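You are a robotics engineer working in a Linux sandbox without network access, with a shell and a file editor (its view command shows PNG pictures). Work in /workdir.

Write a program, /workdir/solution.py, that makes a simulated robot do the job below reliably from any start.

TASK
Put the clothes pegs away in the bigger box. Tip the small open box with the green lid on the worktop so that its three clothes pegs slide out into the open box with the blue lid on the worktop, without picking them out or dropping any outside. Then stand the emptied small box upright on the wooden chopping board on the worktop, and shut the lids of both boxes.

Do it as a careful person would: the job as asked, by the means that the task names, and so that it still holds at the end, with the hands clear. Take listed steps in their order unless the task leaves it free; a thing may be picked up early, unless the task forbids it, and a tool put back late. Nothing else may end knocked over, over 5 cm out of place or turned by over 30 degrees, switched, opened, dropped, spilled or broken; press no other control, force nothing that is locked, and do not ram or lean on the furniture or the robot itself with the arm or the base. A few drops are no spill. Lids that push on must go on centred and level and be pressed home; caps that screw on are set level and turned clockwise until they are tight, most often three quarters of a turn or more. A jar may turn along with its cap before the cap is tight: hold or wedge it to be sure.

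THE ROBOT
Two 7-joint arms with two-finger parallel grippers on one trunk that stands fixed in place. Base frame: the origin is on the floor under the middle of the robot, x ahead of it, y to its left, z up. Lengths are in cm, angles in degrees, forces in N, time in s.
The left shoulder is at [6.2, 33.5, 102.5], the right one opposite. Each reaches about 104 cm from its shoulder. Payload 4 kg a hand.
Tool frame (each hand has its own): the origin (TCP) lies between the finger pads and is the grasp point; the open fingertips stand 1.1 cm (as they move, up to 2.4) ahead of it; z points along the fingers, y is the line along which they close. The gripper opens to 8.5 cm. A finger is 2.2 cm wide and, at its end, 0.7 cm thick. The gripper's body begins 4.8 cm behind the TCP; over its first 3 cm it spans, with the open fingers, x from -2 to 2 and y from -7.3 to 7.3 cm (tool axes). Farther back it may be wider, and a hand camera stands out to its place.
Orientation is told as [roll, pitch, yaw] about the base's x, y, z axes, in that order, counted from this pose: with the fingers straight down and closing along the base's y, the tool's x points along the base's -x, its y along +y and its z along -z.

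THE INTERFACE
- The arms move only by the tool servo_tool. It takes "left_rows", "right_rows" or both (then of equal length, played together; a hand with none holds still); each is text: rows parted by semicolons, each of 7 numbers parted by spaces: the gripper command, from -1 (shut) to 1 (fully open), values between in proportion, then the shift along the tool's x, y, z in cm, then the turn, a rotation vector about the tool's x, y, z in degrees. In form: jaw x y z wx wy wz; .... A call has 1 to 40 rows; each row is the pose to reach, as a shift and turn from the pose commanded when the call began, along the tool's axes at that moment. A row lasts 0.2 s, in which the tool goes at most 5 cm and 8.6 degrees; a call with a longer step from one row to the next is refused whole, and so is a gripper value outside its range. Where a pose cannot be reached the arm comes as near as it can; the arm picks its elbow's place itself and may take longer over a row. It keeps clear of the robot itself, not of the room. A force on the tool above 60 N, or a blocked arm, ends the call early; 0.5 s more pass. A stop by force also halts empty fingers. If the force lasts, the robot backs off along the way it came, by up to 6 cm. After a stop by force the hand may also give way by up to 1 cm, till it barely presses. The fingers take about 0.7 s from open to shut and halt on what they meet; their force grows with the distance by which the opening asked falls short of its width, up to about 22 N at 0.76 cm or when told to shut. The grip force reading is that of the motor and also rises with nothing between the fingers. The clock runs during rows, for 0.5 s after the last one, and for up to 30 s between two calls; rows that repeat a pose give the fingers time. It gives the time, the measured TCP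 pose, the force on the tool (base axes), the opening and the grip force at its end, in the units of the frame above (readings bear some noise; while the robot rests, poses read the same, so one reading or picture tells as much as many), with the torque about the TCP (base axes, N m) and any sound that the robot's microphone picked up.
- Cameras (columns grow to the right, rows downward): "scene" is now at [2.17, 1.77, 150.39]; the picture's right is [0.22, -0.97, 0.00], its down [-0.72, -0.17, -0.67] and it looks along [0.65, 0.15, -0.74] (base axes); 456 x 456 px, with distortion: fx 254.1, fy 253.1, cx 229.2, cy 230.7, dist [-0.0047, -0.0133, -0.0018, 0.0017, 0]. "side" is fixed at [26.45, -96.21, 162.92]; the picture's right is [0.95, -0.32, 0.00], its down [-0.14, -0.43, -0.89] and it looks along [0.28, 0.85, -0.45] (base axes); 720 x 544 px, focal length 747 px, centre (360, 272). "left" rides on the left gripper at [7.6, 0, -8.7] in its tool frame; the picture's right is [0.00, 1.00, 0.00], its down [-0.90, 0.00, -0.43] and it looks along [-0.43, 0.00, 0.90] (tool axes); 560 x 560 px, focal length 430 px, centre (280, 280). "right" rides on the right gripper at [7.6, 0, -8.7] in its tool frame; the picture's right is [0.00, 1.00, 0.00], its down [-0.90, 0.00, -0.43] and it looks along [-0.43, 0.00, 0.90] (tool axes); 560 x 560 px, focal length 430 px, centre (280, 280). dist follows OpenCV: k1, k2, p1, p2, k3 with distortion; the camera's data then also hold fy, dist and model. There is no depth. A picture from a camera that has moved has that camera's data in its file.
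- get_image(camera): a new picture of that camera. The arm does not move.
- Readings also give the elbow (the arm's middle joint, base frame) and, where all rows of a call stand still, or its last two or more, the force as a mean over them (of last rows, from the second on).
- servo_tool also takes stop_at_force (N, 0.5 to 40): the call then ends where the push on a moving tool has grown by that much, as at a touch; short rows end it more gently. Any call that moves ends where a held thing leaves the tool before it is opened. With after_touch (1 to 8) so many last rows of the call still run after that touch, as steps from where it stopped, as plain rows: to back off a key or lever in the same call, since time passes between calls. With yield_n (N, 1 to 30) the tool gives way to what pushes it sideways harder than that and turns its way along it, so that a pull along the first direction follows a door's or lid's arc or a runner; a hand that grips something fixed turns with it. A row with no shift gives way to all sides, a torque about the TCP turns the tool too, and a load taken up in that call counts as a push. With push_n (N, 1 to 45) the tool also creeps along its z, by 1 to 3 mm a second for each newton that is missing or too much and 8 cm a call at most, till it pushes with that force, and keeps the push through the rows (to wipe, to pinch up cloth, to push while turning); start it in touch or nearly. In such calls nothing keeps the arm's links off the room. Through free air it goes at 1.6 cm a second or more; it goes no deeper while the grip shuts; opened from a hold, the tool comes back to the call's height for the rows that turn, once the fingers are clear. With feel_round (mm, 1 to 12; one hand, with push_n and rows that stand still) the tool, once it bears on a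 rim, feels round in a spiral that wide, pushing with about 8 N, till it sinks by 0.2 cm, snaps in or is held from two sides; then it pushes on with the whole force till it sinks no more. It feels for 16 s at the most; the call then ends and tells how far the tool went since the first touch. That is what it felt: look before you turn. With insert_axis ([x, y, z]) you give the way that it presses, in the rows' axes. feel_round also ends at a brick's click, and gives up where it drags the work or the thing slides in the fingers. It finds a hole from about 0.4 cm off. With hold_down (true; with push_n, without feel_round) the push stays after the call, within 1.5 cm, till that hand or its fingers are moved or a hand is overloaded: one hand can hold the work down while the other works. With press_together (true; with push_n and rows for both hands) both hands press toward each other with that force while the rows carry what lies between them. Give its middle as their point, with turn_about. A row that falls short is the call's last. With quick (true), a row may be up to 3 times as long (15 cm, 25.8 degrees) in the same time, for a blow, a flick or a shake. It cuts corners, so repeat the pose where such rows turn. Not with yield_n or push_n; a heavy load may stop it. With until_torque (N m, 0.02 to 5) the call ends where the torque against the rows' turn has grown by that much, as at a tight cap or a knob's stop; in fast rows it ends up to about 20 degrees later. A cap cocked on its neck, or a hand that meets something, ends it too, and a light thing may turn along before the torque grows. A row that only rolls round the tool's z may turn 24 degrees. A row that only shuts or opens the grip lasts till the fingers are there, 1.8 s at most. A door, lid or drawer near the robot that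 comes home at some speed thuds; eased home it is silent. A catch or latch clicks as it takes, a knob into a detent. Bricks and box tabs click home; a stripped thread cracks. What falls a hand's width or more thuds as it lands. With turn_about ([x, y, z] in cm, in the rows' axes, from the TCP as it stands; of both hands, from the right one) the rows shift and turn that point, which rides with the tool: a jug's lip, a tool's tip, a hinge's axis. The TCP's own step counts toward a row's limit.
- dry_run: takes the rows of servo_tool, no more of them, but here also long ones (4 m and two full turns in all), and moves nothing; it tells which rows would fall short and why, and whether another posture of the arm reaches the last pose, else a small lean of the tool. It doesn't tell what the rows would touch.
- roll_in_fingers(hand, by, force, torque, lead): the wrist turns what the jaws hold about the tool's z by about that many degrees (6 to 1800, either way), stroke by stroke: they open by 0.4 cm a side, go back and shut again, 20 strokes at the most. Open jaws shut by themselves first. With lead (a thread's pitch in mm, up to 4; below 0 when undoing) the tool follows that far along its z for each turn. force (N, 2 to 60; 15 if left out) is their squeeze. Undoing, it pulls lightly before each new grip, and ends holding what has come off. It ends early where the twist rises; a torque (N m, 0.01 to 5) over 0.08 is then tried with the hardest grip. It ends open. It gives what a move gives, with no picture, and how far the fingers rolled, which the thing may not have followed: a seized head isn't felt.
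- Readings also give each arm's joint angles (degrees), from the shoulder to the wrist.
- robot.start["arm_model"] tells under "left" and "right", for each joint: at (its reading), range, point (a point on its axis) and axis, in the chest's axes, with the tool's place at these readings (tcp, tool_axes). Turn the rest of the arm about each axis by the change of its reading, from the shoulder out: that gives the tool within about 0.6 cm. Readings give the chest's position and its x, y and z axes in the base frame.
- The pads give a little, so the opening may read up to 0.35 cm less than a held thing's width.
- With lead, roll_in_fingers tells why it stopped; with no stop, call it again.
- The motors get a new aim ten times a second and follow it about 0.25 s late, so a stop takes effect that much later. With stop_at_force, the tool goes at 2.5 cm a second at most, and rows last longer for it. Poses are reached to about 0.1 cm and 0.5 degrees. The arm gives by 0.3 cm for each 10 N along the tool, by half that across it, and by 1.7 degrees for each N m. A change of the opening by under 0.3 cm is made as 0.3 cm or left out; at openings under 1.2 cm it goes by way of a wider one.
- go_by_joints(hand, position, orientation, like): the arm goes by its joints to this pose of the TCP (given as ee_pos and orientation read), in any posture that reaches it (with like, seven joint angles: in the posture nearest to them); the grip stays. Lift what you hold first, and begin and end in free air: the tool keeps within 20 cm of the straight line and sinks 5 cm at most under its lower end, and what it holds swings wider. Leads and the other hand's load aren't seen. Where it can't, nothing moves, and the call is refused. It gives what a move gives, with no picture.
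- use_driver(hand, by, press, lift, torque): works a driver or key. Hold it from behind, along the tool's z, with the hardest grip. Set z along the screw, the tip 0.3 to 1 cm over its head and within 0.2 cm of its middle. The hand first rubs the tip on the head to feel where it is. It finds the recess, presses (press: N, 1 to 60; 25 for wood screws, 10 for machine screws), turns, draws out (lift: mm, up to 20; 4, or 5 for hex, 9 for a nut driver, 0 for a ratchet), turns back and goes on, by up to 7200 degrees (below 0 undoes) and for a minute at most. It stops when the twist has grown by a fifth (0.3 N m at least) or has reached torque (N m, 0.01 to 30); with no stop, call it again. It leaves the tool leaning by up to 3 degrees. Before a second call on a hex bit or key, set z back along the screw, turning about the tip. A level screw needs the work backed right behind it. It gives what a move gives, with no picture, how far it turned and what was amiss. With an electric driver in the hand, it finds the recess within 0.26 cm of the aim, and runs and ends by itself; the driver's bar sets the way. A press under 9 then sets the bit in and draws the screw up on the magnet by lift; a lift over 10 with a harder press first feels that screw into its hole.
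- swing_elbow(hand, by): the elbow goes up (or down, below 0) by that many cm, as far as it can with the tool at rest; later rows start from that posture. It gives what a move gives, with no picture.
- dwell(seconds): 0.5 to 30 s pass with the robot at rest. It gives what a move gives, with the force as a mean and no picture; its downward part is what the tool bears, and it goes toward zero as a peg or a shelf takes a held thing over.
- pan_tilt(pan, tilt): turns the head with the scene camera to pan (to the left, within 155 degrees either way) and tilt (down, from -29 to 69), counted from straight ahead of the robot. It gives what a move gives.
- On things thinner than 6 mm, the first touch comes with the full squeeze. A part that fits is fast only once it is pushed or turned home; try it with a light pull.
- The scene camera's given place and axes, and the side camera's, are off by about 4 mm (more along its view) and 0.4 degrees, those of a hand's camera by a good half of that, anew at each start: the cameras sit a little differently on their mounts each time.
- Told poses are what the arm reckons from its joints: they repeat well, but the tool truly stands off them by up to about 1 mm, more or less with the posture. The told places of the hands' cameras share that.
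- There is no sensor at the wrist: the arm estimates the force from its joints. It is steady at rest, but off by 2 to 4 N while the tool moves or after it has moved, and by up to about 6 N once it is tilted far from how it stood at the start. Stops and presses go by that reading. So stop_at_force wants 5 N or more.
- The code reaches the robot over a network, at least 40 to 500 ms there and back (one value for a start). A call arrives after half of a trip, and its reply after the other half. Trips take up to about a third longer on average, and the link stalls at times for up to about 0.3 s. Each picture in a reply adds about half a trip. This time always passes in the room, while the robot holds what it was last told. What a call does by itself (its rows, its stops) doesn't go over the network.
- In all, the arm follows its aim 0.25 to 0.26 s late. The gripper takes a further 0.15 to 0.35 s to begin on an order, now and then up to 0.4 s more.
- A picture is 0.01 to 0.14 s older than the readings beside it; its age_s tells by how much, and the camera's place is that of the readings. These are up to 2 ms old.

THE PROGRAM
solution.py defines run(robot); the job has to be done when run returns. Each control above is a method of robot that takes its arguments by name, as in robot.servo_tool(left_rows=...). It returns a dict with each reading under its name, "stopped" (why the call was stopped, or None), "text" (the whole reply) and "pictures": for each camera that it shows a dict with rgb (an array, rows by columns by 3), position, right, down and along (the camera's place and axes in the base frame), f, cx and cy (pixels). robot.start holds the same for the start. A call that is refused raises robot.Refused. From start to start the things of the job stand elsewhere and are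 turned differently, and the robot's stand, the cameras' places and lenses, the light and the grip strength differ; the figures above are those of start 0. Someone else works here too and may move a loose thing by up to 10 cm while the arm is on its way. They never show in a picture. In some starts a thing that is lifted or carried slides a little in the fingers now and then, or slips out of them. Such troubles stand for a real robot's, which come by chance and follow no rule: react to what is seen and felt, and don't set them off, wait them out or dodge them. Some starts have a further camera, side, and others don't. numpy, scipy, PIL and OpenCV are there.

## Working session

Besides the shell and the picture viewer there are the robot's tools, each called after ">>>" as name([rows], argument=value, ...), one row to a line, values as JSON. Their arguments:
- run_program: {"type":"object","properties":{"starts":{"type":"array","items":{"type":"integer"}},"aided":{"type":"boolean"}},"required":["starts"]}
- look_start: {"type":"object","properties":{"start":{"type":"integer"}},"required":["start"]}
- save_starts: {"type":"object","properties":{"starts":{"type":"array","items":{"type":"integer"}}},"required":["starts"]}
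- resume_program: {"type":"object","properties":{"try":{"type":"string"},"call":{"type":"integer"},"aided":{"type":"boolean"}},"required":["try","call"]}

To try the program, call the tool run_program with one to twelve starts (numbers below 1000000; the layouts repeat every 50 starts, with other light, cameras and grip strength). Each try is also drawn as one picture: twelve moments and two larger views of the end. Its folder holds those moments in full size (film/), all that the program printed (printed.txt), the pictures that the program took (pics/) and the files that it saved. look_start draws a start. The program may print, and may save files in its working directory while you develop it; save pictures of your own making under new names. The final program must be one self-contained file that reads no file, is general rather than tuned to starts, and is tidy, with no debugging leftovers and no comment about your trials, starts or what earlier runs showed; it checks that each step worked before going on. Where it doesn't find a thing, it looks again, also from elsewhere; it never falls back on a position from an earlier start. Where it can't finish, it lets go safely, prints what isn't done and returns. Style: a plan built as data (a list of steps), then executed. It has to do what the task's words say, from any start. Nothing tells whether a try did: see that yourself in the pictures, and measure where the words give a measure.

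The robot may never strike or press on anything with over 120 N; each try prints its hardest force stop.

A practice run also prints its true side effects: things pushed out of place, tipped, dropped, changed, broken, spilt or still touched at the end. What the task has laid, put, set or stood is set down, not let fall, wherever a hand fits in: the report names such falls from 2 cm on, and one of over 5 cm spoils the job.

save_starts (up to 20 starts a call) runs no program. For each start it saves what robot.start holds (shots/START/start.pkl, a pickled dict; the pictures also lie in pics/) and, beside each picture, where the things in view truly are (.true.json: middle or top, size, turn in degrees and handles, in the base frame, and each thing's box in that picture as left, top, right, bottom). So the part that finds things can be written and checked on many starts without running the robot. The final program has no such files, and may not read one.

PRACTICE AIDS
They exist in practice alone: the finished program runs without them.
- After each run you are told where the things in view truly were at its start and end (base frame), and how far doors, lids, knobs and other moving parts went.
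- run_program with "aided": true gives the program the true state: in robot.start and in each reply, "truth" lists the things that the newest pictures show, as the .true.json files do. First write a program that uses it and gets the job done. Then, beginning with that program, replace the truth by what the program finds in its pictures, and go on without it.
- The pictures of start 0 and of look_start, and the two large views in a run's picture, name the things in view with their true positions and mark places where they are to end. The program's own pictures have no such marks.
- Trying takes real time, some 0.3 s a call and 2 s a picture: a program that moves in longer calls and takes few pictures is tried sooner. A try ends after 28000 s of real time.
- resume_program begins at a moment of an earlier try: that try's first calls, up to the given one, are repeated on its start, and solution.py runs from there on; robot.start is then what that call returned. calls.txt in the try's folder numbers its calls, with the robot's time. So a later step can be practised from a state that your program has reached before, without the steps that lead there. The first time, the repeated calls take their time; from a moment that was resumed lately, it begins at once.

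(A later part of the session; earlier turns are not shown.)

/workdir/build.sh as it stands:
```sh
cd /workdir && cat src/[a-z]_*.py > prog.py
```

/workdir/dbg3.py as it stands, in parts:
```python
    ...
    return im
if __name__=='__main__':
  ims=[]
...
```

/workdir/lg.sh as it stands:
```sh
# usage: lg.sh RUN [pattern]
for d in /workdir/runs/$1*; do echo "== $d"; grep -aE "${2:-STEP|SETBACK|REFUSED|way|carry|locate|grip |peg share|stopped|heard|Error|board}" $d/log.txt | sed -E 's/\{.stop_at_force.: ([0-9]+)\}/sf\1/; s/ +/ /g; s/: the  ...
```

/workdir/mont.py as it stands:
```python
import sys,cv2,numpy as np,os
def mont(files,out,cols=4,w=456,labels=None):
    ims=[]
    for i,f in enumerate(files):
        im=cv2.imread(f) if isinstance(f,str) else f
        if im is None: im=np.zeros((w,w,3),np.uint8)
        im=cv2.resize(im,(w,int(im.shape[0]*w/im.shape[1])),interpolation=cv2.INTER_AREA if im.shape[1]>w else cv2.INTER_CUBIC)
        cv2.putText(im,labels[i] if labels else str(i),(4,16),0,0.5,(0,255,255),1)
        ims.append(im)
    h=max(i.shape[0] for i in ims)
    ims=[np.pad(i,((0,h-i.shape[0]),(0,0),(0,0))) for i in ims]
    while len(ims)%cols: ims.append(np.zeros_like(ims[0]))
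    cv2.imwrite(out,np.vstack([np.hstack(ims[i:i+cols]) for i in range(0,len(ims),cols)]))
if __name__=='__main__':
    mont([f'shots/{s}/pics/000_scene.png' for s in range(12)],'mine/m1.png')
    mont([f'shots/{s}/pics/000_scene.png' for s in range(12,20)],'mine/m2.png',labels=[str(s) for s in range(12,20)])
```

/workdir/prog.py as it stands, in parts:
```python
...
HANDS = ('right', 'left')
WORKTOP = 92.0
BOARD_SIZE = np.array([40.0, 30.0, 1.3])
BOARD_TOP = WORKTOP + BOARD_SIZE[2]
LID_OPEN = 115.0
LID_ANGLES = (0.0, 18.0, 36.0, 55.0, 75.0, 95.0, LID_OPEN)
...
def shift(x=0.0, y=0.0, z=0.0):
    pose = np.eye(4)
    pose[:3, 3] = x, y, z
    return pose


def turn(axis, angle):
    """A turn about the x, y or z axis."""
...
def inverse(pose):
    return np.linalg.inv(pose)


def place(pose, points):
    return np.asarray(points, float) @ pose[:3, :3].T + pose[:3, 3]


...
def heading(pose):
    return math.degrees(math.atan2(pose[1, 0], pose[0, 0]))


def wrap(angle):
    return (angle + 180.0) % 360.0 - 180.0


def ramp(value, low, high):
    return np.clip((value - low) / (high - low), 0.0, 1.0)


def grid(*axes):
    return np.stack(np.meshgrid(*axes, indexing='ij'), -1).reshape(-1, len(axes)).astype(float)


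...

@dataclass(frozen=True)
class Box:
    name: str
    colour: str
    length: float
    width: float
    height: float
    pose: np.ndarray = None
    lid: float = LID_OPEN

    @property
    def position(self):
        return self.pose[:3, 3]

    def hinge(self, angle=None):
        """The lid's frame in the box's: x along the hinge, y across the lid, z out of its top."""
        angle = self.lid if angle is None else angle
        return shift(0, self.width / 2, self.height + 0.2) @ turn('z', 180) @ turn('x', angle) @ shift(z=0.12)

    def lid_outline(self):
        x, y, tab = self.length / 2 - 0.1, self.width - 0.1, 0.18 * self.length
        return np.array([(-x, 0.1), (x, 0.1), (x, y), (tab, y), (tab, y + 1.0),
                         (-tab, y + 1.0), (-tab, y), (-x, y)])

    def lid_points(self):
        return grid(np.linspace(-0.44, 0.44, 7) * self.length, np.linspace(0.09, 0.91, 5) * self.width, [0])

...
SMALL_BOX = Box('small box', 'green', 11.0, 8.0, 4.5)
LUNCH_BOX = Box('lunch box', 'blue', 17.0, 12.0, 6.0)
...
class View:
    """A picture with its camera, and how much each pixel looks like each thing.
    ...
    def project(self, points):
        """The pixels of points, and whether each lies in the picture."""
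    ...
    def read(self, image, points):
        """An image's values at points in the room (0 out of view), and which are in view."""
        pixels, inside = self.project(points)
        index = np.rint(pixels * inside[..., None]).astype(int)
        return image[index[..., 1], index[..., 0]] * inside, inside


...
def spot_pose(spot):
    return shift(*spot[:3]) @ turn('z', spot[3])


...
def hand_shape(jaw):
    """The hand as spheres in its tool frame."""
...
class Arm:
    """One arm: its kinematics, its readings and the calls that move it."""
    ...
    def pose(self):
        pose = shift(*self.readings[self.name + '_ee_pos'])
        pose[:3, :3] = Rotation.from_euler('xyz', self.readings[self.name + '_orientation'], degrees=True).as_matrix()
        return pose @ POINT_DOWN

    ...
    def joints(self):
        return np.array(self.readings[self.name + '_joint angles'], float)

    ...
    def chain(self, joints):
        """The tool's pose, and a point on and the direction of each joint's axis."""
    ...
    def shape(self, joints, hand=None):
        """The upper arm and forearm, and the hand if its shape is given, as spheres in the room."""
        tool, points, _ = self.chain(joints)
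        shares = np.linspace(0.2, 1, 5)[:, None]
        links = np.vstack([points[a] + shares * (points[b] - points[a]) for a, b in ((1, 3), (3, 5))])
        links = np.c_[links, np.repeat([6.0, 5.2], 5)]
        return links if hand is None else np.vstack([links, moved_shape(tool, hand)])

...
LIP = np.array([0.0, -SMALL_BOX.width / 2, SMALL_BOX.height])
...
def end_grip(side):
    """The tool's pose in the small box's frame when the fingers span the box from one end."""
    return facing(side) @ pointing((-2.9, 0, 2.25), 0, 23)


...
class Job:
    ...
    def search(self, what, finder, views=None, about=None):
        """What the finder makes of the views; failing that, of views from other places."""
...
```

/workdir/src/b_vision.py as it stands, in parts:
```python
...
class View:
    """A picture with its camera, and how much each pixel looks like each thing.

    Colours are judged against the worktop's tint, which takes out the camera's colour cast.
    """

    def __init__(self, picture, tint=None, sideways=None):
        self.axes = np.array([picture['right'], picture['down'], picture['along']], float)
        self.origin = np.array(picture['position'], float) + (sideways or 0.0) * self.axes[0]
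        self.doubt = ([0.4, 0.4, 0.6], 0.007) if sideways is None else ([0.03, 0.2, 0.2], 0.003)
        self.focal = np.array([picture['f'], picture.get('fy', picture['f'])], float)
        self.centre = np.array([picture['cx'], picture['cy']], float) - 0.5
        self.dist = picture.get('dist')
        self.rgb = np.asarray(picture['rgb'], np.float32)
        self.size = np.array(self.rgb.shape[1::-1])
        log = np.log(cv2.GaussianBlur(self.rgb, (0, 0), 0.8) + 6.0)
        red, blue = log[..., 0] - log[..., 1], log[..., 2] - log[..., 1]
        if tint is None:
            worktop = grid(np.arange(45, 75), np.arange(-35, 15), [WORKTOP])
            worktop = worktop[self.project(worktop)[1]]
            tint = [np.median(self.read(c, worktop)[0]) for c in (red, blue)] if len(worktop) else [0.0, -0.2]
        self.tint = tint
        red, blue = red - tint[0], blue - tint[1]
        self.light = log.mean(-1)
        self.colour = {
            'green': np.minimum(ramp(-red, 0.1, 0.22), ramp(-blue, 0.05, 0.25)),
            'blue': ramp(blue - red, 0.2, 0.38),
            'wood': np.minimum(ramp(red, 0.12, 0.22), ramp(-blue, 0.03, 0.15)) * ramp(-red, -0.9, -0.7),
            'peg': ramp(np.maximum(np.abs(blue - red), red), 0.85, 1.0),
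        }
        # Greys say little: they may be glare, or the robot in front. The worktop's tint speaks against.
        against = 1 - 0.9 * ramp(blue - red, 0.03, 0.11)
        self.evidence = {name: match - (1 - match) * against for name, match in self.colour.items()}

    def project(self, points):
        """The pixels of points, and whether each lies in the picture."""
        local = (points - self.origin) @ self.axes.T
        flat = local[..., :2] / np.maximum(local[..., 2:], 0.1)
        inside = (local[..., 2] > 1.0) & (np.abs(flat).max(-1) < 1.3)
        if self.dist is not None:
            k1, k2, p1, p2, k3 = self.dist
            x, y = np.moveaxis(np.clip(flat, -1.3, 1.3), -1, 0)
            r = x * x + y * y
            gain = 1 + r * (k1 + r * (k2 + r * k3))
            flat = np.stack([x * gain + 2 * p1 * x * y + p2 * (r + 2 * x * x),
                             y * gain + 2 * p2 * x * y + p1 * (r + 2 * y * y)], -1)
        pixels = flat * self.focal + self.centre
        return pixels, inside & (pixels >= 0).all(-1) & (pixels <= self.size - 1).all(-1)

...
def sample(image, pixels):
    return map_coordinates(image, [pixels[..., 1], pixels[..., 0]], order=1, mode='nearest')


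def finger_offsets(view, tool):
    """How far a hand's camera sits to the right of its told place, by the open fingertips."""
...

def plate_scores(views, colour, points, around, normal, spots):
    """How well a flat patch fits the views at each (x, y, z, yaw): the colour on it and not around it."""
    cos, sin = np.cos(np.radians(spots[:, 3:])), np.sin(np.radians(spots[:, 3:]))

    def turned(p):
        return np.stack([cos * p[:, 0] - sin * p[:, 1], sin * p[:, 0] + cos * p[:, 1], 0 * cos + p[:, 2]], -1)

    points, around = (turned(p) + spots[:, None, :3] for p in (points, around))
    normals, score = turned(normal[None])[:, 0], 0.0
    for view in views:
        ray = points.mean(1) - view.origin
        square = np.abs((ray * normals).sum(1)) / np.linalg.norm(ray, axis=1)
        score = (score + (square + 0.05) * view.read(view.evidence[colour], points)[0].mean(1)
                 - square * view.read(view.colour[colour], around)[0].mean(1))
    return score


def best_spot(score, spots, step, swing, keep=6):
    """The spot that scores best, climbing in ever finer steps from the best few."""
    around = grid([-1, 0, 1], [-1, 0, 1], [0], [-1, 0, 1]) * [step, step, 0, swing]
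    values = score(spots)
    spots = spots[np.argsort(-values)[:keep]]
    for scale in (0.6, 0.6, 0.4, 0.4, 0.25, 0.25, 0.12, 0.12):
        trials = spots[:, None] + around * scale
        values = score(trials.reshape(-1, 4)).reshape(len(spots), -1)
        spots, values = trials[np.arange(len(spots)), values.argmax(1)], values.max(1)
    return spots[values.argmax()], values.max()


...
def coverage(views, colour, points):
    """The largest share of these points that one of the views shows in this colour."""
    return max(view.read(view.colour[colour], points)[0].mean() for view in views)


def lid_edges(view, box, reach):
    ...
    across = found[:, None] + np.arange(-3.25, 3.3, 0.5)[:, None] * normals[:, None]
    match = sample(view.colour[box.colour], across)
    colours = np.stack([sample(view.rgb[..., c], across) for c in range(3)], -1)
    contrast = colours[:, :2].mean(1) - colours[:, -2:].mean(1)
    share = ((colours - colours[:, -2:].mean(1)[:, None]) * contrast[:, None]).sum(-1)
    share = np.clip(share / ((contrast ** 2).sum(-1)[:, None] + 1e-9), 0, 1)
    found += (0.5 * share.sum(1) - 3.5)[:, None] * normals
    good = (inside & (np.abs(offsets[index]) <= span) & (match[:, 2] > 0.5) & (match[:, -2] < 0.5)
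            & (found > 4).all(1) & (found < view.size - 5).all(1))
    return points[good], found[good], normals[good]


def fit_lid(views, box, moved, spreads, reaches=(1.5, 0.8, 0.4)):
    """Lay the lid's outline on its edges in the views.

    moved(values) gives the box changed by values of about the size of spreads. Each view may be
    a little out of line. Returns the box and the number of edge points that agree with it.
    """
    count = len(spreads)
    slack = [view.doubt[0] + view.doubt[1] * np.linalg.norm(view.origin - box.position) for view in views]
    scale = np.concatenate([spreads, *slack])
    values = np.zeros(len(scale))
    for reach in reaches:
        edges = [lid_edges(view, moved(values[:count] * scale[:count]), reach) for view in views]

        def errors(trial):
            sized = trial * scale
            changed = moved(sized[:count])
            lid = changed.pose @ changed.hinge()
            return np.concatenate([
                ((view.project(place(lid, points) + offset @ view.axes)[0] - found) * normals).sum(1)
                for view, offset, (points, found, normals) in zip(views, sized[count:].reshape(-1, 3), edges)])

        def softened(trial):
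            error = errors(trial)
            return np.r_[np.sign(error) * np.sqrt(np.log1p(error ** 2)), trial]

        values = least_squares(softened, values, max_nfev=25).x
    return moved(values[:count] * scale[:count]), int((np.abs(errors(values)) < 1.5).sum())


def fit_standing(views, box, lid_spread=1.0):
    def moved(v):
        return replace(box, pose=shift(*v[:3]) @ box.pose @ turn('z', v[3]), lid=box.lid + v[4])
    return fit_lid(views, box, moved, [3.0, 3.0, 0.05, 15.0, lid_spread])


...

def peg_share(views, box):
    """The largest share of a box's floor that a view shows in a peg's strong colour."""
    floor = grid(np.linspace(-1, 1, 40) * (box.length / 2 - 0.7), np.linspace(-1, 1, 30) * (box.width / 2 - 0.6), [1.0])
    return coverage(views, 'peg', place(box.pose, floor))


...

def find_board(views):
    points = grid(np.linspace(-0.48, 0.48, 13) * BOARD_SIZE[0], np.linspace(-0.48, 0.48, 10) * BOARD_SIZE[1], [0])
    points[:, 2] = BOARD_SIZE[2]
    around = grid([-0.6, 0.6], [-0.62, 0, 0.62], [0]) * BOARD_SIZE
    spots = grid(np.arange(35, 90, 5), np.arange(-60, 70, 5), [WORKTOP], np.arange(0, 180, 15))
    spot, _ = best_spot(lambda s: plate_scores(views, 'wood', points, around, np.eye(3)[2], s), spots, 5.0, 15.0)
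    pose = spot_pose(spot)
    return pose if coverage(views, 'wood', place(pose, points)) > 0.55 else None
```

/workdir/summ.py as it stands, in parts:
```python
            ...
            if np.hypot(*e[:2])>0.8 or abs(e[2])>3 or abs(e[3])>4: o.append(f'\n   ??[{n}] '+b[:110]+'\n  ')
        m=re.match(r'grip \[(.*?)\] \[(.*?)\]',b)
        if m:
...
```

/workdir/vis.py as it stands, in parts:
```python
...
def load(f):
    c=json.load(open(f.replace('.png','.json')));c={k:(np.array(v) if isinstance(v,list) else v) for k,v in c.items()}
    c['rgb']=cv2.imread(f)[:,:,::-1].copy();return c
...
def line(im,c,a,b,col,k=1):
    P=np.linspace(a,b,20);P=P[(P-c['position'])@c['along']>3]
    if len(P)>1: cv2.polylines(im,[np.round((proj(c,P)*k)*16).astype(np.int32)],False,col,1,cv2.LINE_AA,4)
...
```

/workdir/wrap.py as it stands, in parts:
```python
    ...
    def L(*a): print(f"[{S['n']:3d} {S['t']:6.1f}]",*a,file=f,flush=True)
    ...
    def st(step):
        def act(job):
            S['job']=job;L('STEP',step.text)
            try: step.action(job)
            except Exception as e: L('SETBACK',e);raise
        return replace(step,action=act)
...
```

View /workdir/mine/m.png

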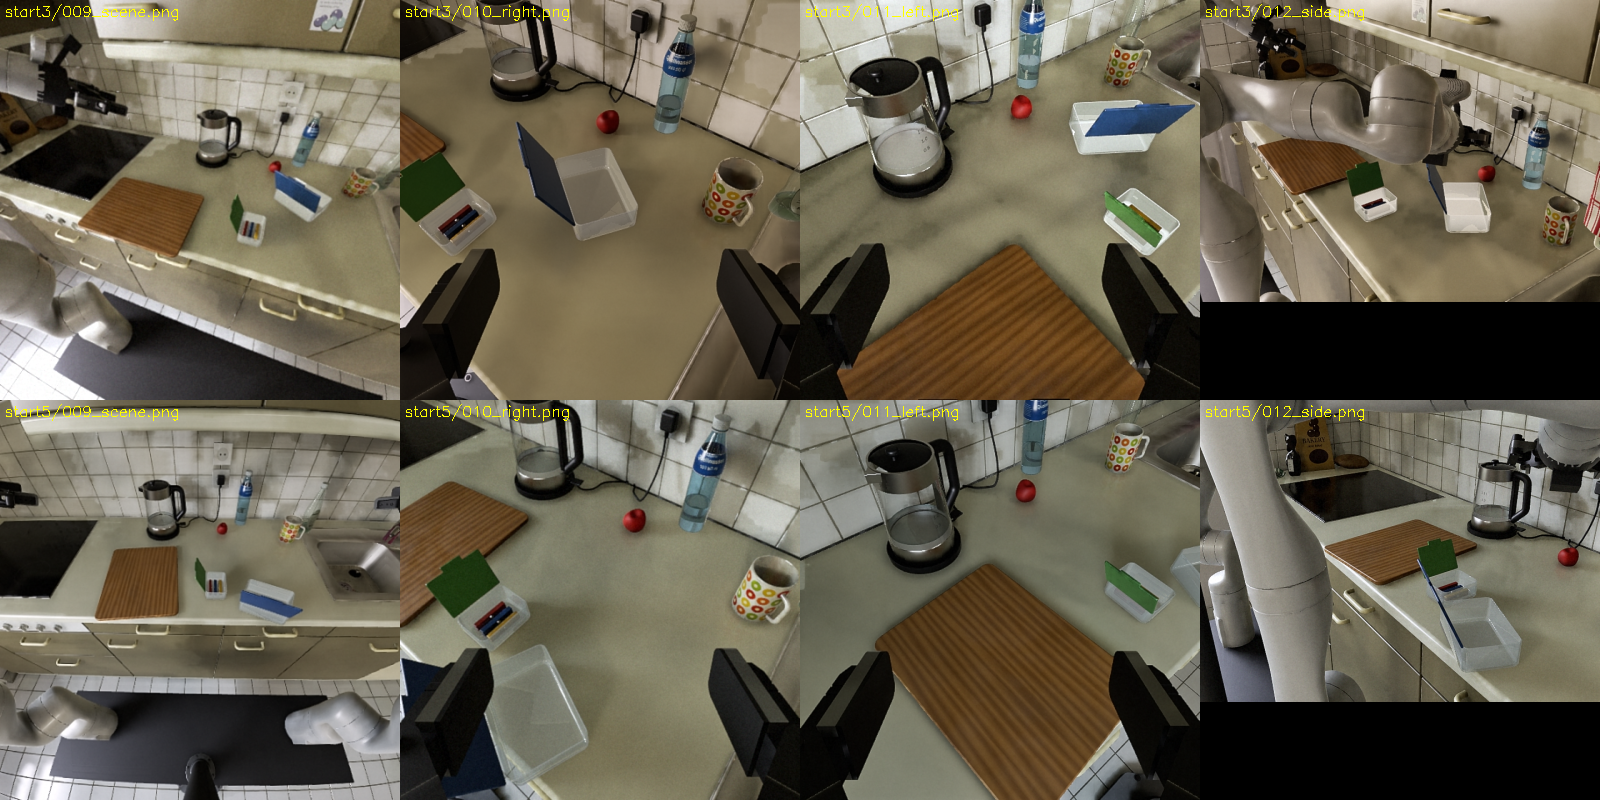

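```bash
cd /workdir; cat > ds.py <<'E'
"""Cases for the box finder, read from the logs of aided runs."""
import re,glob,json,pickle,cv2,numpy as np
import prog
from prog import *
def pic(d,n,cam):
    f=f'{d}/pics/{n:03d}_{cam}';p=json.load(open(f+'.json'));p['rgb']=cv2.imread(f+'.png')[:,:,::-1].copy();return p
def arr(s): return np.array(s.split(),float)
def cases(pattern):
    for d in sorted(glob.glob(f'/workdir/runs/{pattern}')):
        s=int(d.split('start')[-1]);st=pickle.load(open(f'/workdir/shots/{s%50}/start.pkl','rb'))
        q={h[0]:np.array(st[h+'_joint angles']) for h in HANDS};w={'l':8.5,'r':8.5};pics=[];known={};edge=None;held=False;step=''
        names=sorted(glob.glob(d+'/pics/*.png'))
        names=[x.split('/')[-1][:-4].split('_') for x in names];names=[(int(a),b) for a,b in names if int(a)]
        for l in open(d+'/log.txt',errors='replace'):
            b=l[13:].strip()
            if b.startswith('STEP'): step=b[5:]
            if b.startswith('joints') and 'REF' not in b: q[b[7]]=arr(re.findall(r'\[(.*?)\]',b)[1]);pics=[]
            elif b.startswith('servo') and 'REF' not in b:
                q[b[6]]=arr(re.findall(r'\[(.*?)\]',b)[3]);w[b[6]]=float(re.search(r' w (\S+)',b).group(1));pics=[]
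            elif b.startswith('pic'):
                n,c=names[int(b.split()[1])-1];pics=[p for p in pics if p[1]!=c]+[(n,c)]
            elif b.startswith('board'): edge=float(b.split()[-1])
            elif b.startswith('locate'):
                m=re.search(r'locate (\w+) (\w+) \[(.*?)\] (\S+) lid (\S+) ERR \[(.*?)\] (\S+) lid (\S+) tilt (\S+)',b)
                if not m or not pics or m[9]!='0' and float(m[9])>5: continue
                p=arr(m[3]);kind={'small':SMALL_BOX,'lunch':LUNCH_BOX}[m[2]]
                t=replace(kind,pose=spot_pose([*(p[:2]-arr(m[6])),p[2],float(m[4])-float(m[7])]),lid=float(m[5])-float(m[8].replace('None','0')))
                yield dict(dir=d,id=f"{d.split('/')[-1]}:{l[1:4].strip()}",start=st,q=dict(q),w=dict(w),pics=list(pics),truth=t,kind=kind,edge=edge,step=step,old=(p,float(m[4]),float(m[5])))
def arms(c):
    return {h:Arm(None,c['start'],h) for h in HANDS}
E
cat > t6.py <<'E'
from ds import *
from mont import mont
import sys
ims=[];lab=[]
for c in cases('013*'):
    if c['id'] in sys.argv[1:]:
        A=arms(c)
        for n,cam in c['pics']:
            v=View(pic(c['dir'],n,cam));im=v.rgb[:,:,::-1].astype(np.uint8).copy()
            for h,a in A.items():
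                S=a.shape(c['q'][h[0]],hand_shape(c['w'][h[0]]/4.25-1))
                loc=(S[:,:3]-v.origin)@v.axes.T
                for (x,y,z),r in zip(loc,S[:,3]):
                    if z>r+1: cv2.circle(im,(int(v.centre[0]+v.focal[0]*x/z),int(v.centre[1]+v.focal[0]*y/z)),int(v.focal[0]*r/z),(0,255,255),1)
            t=c['truth'];o=t.lid_outline();cv2.polylines(im,[np.int32(v.project(place(t.pose@t.hinge(),np.c_[o,0*o[:,0]]))[0])],True,(0,0,255),1)
            ims.append(im);lab.append(c['id']+cam)
mont(ims,'mine/m.png',4,440,lab)
E
python3 t6.py 013_start4:65 013_start4:70 013_start1:138
```

```text
(no output)
```

View /workdir/mine/m.png

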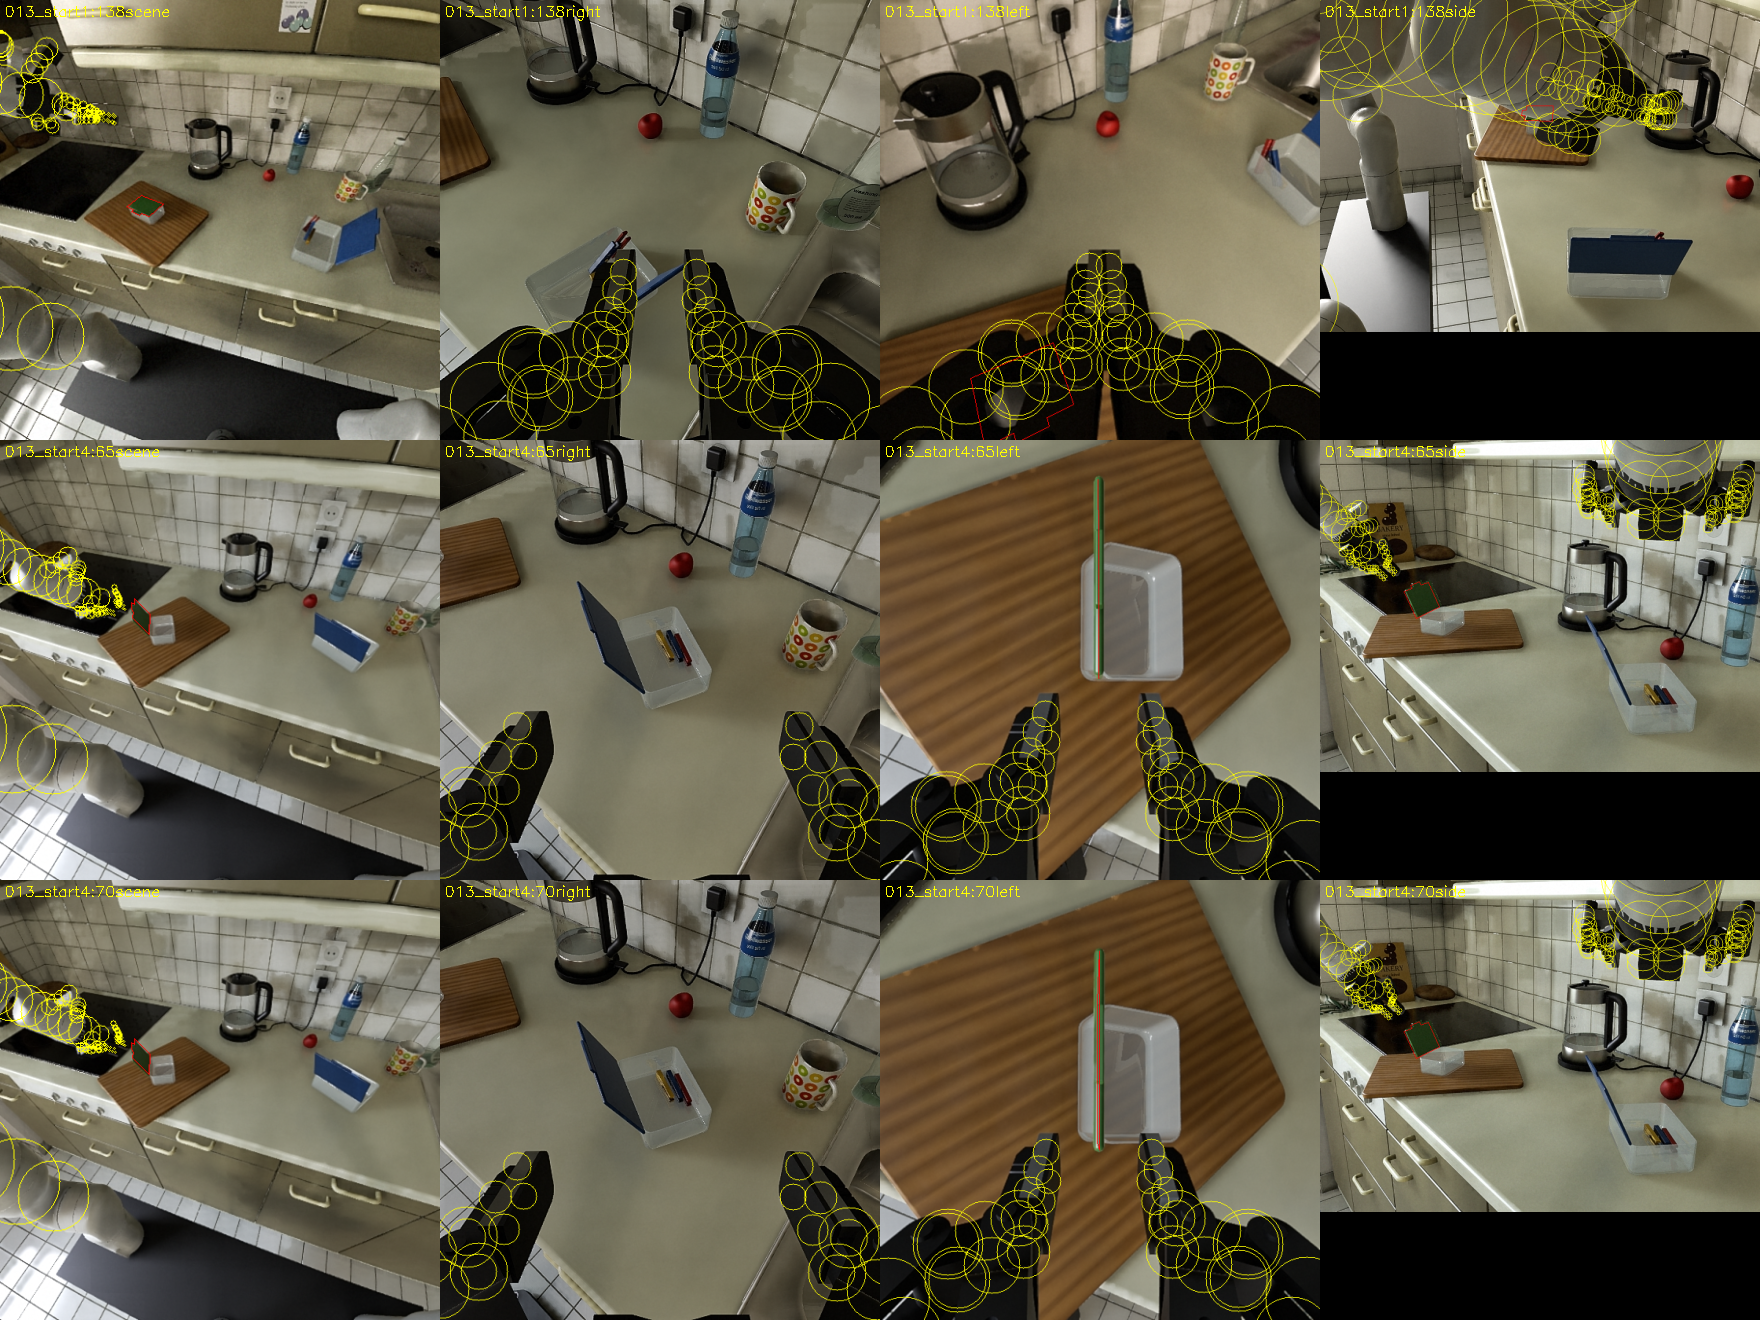

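```bash
cd /workdir; cat > pegs.py <<'E'
from ds import *
import sys,ast
np.set_printoptions(precision=1,suppress=True,linewidth=200)
for d in sorted(sum((glob.glob(f'runs/{p}*') for p in sys.argv[1:]),[])):
    s=int(d.split('start')[-1]);st=pickle.load(open(f'shots/{s%50}/start.pkl','rb'));L=open(d+'/log.txt',errors='replace').read().split('\n')
    i=next((i for i,l in enumerate(L) if 'peg share' in l),None)
    if i is None: continue
    pegs=np.array(ast.literal_eval(L[i-1].split('pegs')[1]));sv=[l[13:].strip() for l in L[:i] if 'servo' in l][-2]
    side,yaw=ast.literal_eval(re.findall(r'\(.*\)',[l for l in L[:i] if 'carry reach over the lunch' in l][-1])[0])[:2]
    a=Arm(None,st,'left' if sv[6]=='l' else 'right');T=a.chain(arr(re.findall(r'\[(.*?)\]',sv)[3]))[0];B=T@inverse(end_grip(side));lip=place(B,LIP)
    m=re.search(r'lunch \[(.*?)\] (\S+)',[l for l in L[:i] if 'locate' in l and 'lunch' in l][-1]);Lb=spot_pose([*arr(m[1]),float(m[2])])
    F=shift(*lip[:2],92)@turn('z',yaw)
    print(d[5:],'side',side,'slope %.0f'%math.degrees(math.asin(abs(B[2,0]))),'lip in lunch',place(inverse(Lb),lip),'dir %.0f'%wrap(yaw-heading(Lb)),'pegs',*(place(inverse(F),pegs)*[1,-side,1]))
E
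python3 pegs.py 012 013; python3 - <<'E'
from mont import mont
import glob,cv2
fs=sorted(glob.glob('/workdir/runs/013_start1/pics/*.png'))
print([f.split('/')[-1] for f in fs if 55<int(f.split('/')[-1][:3])<85])
E
```

```text
012_start0 side -1 slope 20 lip in lunch [-0.   1.2  7.3] dir -176 pegs [4.8 5.4 1.5] [4.8 4.1 1.5] [4.7 2.6 1.5]
013_start1 side -1 slope 20 lip in lunch [0.4 1.1 7.3] dir -176 pegs [7.5 4.3 4.1] [4.1 4.  3.7] [4.5 2.8 1.5]
013_start2 side 1 slope 10 lip in lunch [-4.  -1.4  8.2] dir 88 pegs [2.8 5.2 1.5] [2.8 3.6 1.5] [2.7 2.3 1.5]
013_start4 side 1 slope 10 lip in lunch [-0.7  0.9  8.8] dir -9 pegs [2.4 5.3 1.5] [3.6 3.9 1.5] [4.1 2.2 1.5]
013_start5 side -1 slope 20 lip in lunch [-1.1 -1.3 16.7] dir 3 pegs [-1.8 -0.9  1.5] [-1.2  3.2  0.9] [ 3.  -1.1  1.5]
013_start9 side 1 slope 29 lip in lunch [-0.3  1.   6.8] dir -8 pegs [5.5 3.9 1.5] [5.1 3.  1.5] [3.2 3.  1.5]
['056_side.png', '058_left.png', '059_scene.png', '064_left.png', '065_left.png', '068_scene.png', '069_right.png', '070_left.png', '071_side.png', '076_left.png', '077_left.png', '080_scene.png', '081_right.png', '082_left.png', '083_side.png', '084_scene.png']
```

```bash
cd /workdir; python3 - <<'E'
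p='src/b_vision.py';s=open(p).read()
s=s.replace('''    Colours are judged against the worktop's tint, which takes out the camera's colour cast.
    """

    def __init__(self, picture, tint=None, sideways=None):''','''    Colours are judged against the worktop's tint, which takes out the camera's colour cast.
    The robot is given as spheres (x, y, z, radius); what it may hide speaks against nothing.
    """

    def __init__(self, picture, robot, tint=None, sideways=None):''')
a=s.index("        # Greys say little");b=s.index("    def project(")
s=s[:a]+'''        self.hidden = self.silhouette(robot)
        bare = 1 - ramp(blue - red, 0.03, 0.11)
        in_front = np.maximum(self.hidden, np.maximum(self.colour['green'], self.colour['blue']))
        # Greys say little against a colour, as they may be glare. They speak for a box's milky walls.
        against = (0.35 + 0.65 * bare) * (1 - in_front)
        self.evidence = {name: match - (1 - match) * against for name, match in self.colour.items()}
        self.evidence['wall'] = (1 - 2 * bare) * (1 - in_front)

    def silhouette(self, spheres):
        mask = np.zeros(self.rgb.shape[:2], np.float32)
        local = (spheres[:, :3] - self.origin) @ self.axes.T
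        for (x, y, depth), radius in zip(local, 1.2 * spheres[:, 3] + 0.5):
            if depth > radius:
                scale = self.focal[0] / depth
                cv2.circle(mask, np.int32(self.centre + scale * np.array([x, y])).tolist(), int(scale * radius), 1.0, -1)
        return mask

    def rays(self, colour):
        """The directions in which the largest patches of a colour are seen."""
        _, _, stats, centres = cv2.connectedComponentsWithStats((self.colour[colour] > 0.5).astype(np.uint8))
        largest = [i for i in np.argsort(-stats[1:, cv2.CC_STAT_AREA])[:5] + 1 if stats[i, cv2.CC_STAT_AREA] > 40]
        return np.c_[(centres[largest] - self.centre) / self.focal, np.ones(len(largest))] @ self.axes

'''+s[b:]
a=s.index("def plate_scores(");b=s.index("def best_spot(")
s=s[:a]+'''def at_spots(spots, points):
    """Points of a thing's frame in the room, with the thing at each (x, y, z, yaw)."""
    cos, sin = np.cos(np.radians(spots[:, 3:])), np.sin(np.radians(spots[:, 3:]))
    x, y, z = np.transpose(points)
    return np.stack([cos * x - sin * y, sin * x + cos * y, 0 * cos + z], -1) + spots[:, None, :3]


def facing_share(view, middle, normal):
    """How squarely a view looks at flat patches."""
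    ray = middle - view.origin
    return np.abs((ray * normal).sum(-1)) / np.linalg.norm(ray, axis=-1) + 0.05


def box_scores(views, box, spots):
    """How well the box fits the views at each spot: its lid's colour on the lid and not around it, and its walls."""
    hinge, size = box.hinge(), np.array([box.length, box.width, 0])
    beside = np.vstack([grid([-0.66, 0.66], [0.25, 0.6, 0.95], [0]), grid([-0.35, 0.35], [-0.2, 1.25], [0])]) * size
    walls = grid([-0.45, -0.15, 0.15, 0.45], [-0.45, 0, 0.45], [0]) * size + [0, 0, box.height / 2]
    lid, beside, walls = (at_spots(spots, points) for points in (place(hinge, box.lid_points()), place(hinge, beside), walls))
    normals = at_spots(spots, [hinge[:3, 2]])[:, 0] - spots[:, :3]
    return sum(facing_share(view, lid.mean(1), normals)
               * (view.read(view.evidence[box.colour], lid)[0].mean(1) - 0.7 * view.read(view.colour[box.colour], beside)[0].mean(1))
               + 0.12 * view.read(view.evidence['wall'], walls)[0].mean(1) for view in views)


'''+s[b:]
s=s.replace("""            & (found > 4).all(1)""","""            & (sample(view.hidden, across[:, -1]) < 0.5) & (found > 4).all(1)""")
s=s.replace("""    a little out of line. Returns the box and the number of edge points that agree with it.""","""    a little out of line. Returns the box, the number of edge points that agree with it, and how
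    much of the lid, summed over the views, shows in its colour and how much is plainly missing.""")
s=s.replace("""    return moved(values[:count] * scale[:count]), int((np.abs(errors(values)) < 1.5).sum())
""","""    box = moved(values[:count] * scale[:count])
    lid, shown, missing = box.pose @ box.hinge(), 0.0, 0.0
    for view, offset in zip(views, (values * scale)[count:].reshape(-1, 3)):
        evidence = view.read(view.evidence[box.colour], place(lid, box.lid_points()) + offset @ view.axes)[0]
        share = facing_share(view, lid[:3, 3], lid[:3, 2])
        shown += share * np.maximum(evidence, 0).mean()
        missing += share * np.maximum(-evidence, 0).mean()
    return Fit(box, np.exp(-errors(values) ** 2).sum() - 0.5 * values @ values, shown, missing)
""")
s=s.replace("def fit_lid(",'''@dataclass
class Fit:
    box: Box
    support: float
    shown: float
    missing: float

    @property
    def sound(self):
        return self.support > 15 and self.shown > 0.2 and self.missing < 0.22 * self.shown


def fit_lid(''')
a=s.index("def fit_standing(");b=s.index("def peg_share(")
s=s[:a]+'''def fit_standing(views, box, spread, lid_spread):
    def moved(v):
        return replace(box, pose=shift(*v[:2]) @ box.pose @ turn('z', v[2]), lid=box.lid + v[3])
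    return fit_lid(views, box, moved, [spread, spread, 5 * spread, lid_spread])


def box_fits(views, box, levels, angles, edge):
    """Fits of the box, standing anywhere in the front of the worktop, to the patches of its lid's colour."""
    rays = [(view.origin, ray) for view in views for ray in view.rays(box.colour) if ray[2] < -0.05]
    rough = []
    for level, angle in itertools.product(levels, angles if rays else ()):
        trial, yaws = replace(box, lid=angle), grid([0], [0], [level], np.arange(0, 360, 12))
        middles = at_spots(yaws, place(trial.hinge(), [(0, box.width / 2, 0)]))[:, 0]
        spots = np.vstack([yaws + np.c_[origin[:2] + ray[:2] * (middles[0, 2] - origin[2]) / ray[2] - middles[:, :2], 0 * yaws[:, 2:]]
                           for origin, ray in rays])

        def score(spots, trial=trial):
            return box_scores(views, trial, spots) - 9 * (np.abs(spots[:, 0] - edge - 26) > 27)

        spot, value = best_spot(score, spots, 2.5, 12.0)
        rough.append((value, replace(trial, pose=spot_pose(spot))))
    rough.sort(key=lambda entry: -entry[0])
    return [fit_standing(views, trial, 3.0, 1.0 if len(angles) == 1 else 10.0) for value, trial in rough[:3] if value > 0]


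def find_box(views, box, levels, angles, edge):
    """The box as the views show it, or None. If it has a pose, it is taken to be there unless it looks otherwise."""
    def merit(fit):
        spot = np.array([[*fit.box.position, heading(fit.box.pose)]])
        return fit.support + 40 * (fit.shown - fit.missing) + 40 * box_scores(views, fit.box, spot)[0]

    fits = [(merit(fit), fit) for fit in box_fits(views, box, levels, angles, edge) if fit.sound]
    if box.pose is not None:
        fit = fit_standing(views, box, 0.4, 1.0 if len(angles) == 1 else 4.0)
        fits += [(1.15 * merit(fit) + 10, fit)] if fit.sound else []
    return max(fits, key=lambda entry: entry[0])[1].box if fits else None


'''+s[b:]
a=s.index("def find_board(")
s=s[:a]+'''def find_board(views):
    points = grid(np.linspace(-0.48, 0.48, 13), np.linspace(-0.48, 0.48, 10), [1]) * BOARD_SIZE
    beside = grid([-0.6, 0.6], [-0.62, 0, 0.62], [0]) * BOARD_SIZE

    def score(spots):
        return sum(view.read(view.evidence['wood'], at_spots(spots, points))[0].mean(1)
                   - view.read(view.colour['wood'], at_spots(spots, beside))[0].mean(1) for view in views)

    spots = grid(np.arange(35, 90, 5), np.arange(-60, 70, 5), [WORKTOP], np.arange(0, 180, 15))
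    pose = spot_pose(best_spot(score, spots, 5.0, 15.0)[0])
    return pose if coverage(views, 'wood', place(pose, points)) > 0.55 else None


'''
open(p,'w').write(s)
E
sh build.sh
cat > tf.py <<'E'
from ds import *
import sys,time
np.set_printoptions(precision=1,suppress=True,linewidth=200)
def robot(c,A):
    return np.vstack([a.shape(c['q'][h[0]],hand_shape(min(1,c['w'][h[0]]/4.25-1))) for h,a in A.items()])
def views(c,drop=()):
    A=arms(c);R=robot(c,A);V=[]
    for n,cam in c['pics']:
        if cam in drop: continue
        p0=pic(c['dir'],0,cam);v0=View(p0,R);off=None
        if cam in HANDS:
            o=finger_offsets(v0,A[cam].pose);off=float(np.median(o)) if o else None
        V.append(View(pic(c['dir'],n,cam),R,v0.tint,off))
    return V
def err(b,t):
    if b is None: return None
    return np.array([np.linalg.norm(b.position[:2]-t.position[:2]),wrap(heading(b.pose)-heading(t.pose)),b.lid-t.lid,b.position[2]-t.position[2]])
if __name__=='__main__':
  rng=np.random.default_rng(0);n=0;bad=0;T0=time.time()
  for c in cases(sys.argv[1]):
    t=c['truth']
    if len(sys.argv)>2 and not any(c['id'].endswith(x) for x in sys.argv[2:]): continue
    lids='shut' in c['step'] or 'check' in c['step'];angles=LID_ANGLES if lids else (LID_OPEN,)
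    levels=(BOARD_TOP,WORKTOP) if t.colour=='green' and ('stand' in c['step'] or lids) else (WORKTOP,)
    out=[]
    for drop in ((),('side',)):
        V=views(c,drop)
        near=replace(t,pose=shift(*rng.normal(0,0.25,2))@t.pose@turn('z',rng.normal(0,1)))
        a=rng.uniform(0,6.3);r=rng.uniform(2.5,10);far=replace(t,pose=shift(r*np.cos(a),r*np.sin(a))@t.pose@turn('z',rng.normal(0,15)))
        for name,b in (('near',near),('far',far)):
            e=err(find_box(V,b,levels,angles,c['edge']),t);n+=1
            lim=1 if name=='near' else 2
            if e is None or e[0]>0.7*lim or abs(e[1])>3*lim or abs(e[2])>4*lim or abs(e[3])>.5: out.append(f"{name}{'-' if drop else ''} {e}");bad+=1
    if out: print(c['id'],t.colour,'lid %.0f'%t.lid,*out,flush=True)
  print(n,bad,time.time()-T0)
E
export OMP_NUM_THREADS=1; (python3 tf.py '013_start[123]' > /tmp/a.txt 2>&1 &); timeout 550 python3 tf.py '01[23]_start[0459]'; sleep 5; cat /tmp/a.txt
```

```text
012_start0:125 blue lid 115 far [ 12.5 179.5 -50.1   0. ] far- [ 12.5 179.5 -50.2   0. ]
012_start0:164 green lid 0 far [  0.2 180.    0.2   0. ]
013_start4:70 green lid 115 far [   8.4 -179.9  -48.9    0. ] far- [   8.1 -178.6  -50.8    0. ]
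013_start4:78 green lid 115 far [   8.4 -179.9  -48.9    0. ]
013_start4:102 green lid 35 near None far None near- None far- None
013_start4:115 green lid 0 far- [ 0.5 -0.5  0.7 -1.3]
013_start4:127 blue lid 115 far [  12.2 -179.2  -50.2    0. ]
013_start4:141 green lid 0 far- [ 0.4 -0.5  0.8 -1.3]
013_start9:97 green lid 34 near None far None near- None far- None
013_start9:106 green lid 0 far [  0.1 179.7   0.7   0. ]
013_start9:133 green lid 0 far- [  0.1 179.8   0.1   0. ]
244 19 183.18521666526794
013_start1:58 blue lid 115 near- None far- None
013_start1:99 green lid 115 near None far None near- None far- None
013_start1:109 green lid 115 near None far None near- None far- None
013_start1:138 green lid 0 far [ 1.5 -1.2  0.7 -1.3] far- [  1.7 179.   -1.8  -1.3]
013_start1:147 green lid 0 far [   0.1 -180.     0.4    0. ] far- [   0.1 -180.     0.4    0. ]
013_start1:165 green lid 0 far [  0.  179.8  -0.5   0. ] far- [  0.  179.8  -0.5   0. ]
013_start1:183 green lid 0 far- [  0.2 179.9   0.3   0. ]
013_start1:193 green lid 0 far [  0.3 179.   -1.3   0. ] far- [  0.3 179.   -1.3   0. ]
013_start1:201 green lid 0 far [  0.1 179.7  -0.5   0. ] far- [  0.1 179.7  -0.5   0. ]
013_start1:211 green lid 0 far [   0.4 -179.1   -2.6    0. ]
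013_start2:62 green lid 114 far [  7.9 179.8 -50.4   0. ]
013_start2:130 green lid 34 near None far None
013_start2:139 green lid 0 far [   1.1 -179.     1.1    0. ] far- [  1.7 179.6   1.1  -1.3]
013_start2:150 blue lid 115 near [ 0.7 -1.2 -1.1  0. ]
013_start2:166 green lid 0 far [   1.1 -179.     0.9    0. ] far- [ 1.7 -0.2 -0.9 -1.3]
013_start2:166 blue lid 0 far [   1.1 -179.6   -0.1    0. ]
013_start3:50 blue lid 104 far [0.7 0.5 9.7 0. ] far- [  11.9 -179.6   10.8    0. ]
164 33 121.90269017219543
```

```bash
cd /workdir; cat > t7.py <<'E'
from tf import *
from mont import mont
ims=[];lab=[]
for c in cases(sys.argv[1]):
    if any(c['id'].endswith(x) for x in sys.argv[2:]):
        V=views(c);t=c['truth'];f=fit_standing(V,t,0.4,1.0);print(c['id'],err(f.box,t),round(f.support),round(f.shown,2),round(f.missing,2))
        for v in V:
            g=fit_standing([v],t,0.4,1.0);print('     ',round(g.support),round(g.shown,2),round(g.missing,2),end='')
            im=v.rgb[:,:,::-1].astype(np.uint8).copy();ev=v.evidence[t.colour]
            e=np.stack([127+127*ev]*3,-1).astype(np.uint8);e[v.hidden>0,0]=255
            c0,ins=v.project(t.position[None]+[0,0,6]);
            if not ins[0]: continue
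            r=14*v.focal[0]/np.linalg.norm(v.origin-t.position);k=110/r;M=np.array([[k,0,110-k*c0[0,0]],[0,k,110-k*c0[0,1]]])
            o=t.lid_outline();px=v.project(place(t.pose@t.hinge(),np.c_[o,0*o[:,0]]))[0]*k+M[:,2]
            for x in (im,e):
                x=cv2.warpAffine(x,M,(220,220),flags=cv2.INTER_LINEAR);cv2.polylines(x,[np.int32(px)],True,(0,0,255),1);ims.append(x);lab.append(c['id'][9:])
        print()
mont(ims,'mine/m.png',8,220,lab)
E
python3 t7.py '013*' 4:102 9:97 2:130 1:99 1:109
```

```text
013_start1:99 [ 0.   0.1 -0.1  0. ] 49 0.64 0.28
      0 0.0 0.26      0 0.0 0.0      49 0.64 0.0      0 0.0 0.0
013_start1:109 [ 0.1 -0.1 -0.   0. ] 108 0.71 0.27
      0 0.0 0.26      57 0.06 0.0      50 0.64 0.0      0 0.0 0.0
013_start2:130 [ 0.4 -0.1 -1.5  0. ] 62 0.79 0.24
      0 0.03 0.03      0 0.0 0.0      54 0.7 0.0      14 0.06 0.19
013_start4:102 [0.1 0.3 0.1 0. ] 68 0.43 0.3
      59 0.41 0.02      0 0.0 0.0      7 0.0 0.19      2 0.01 0.11
013_start9:97 [ 0.1 -0.3  0.1  0. ] 100 0.46 0.35
      53 0.37 0.04      0 0.0 0.03      32 0.05 0.09      19 0.06 0.17
```

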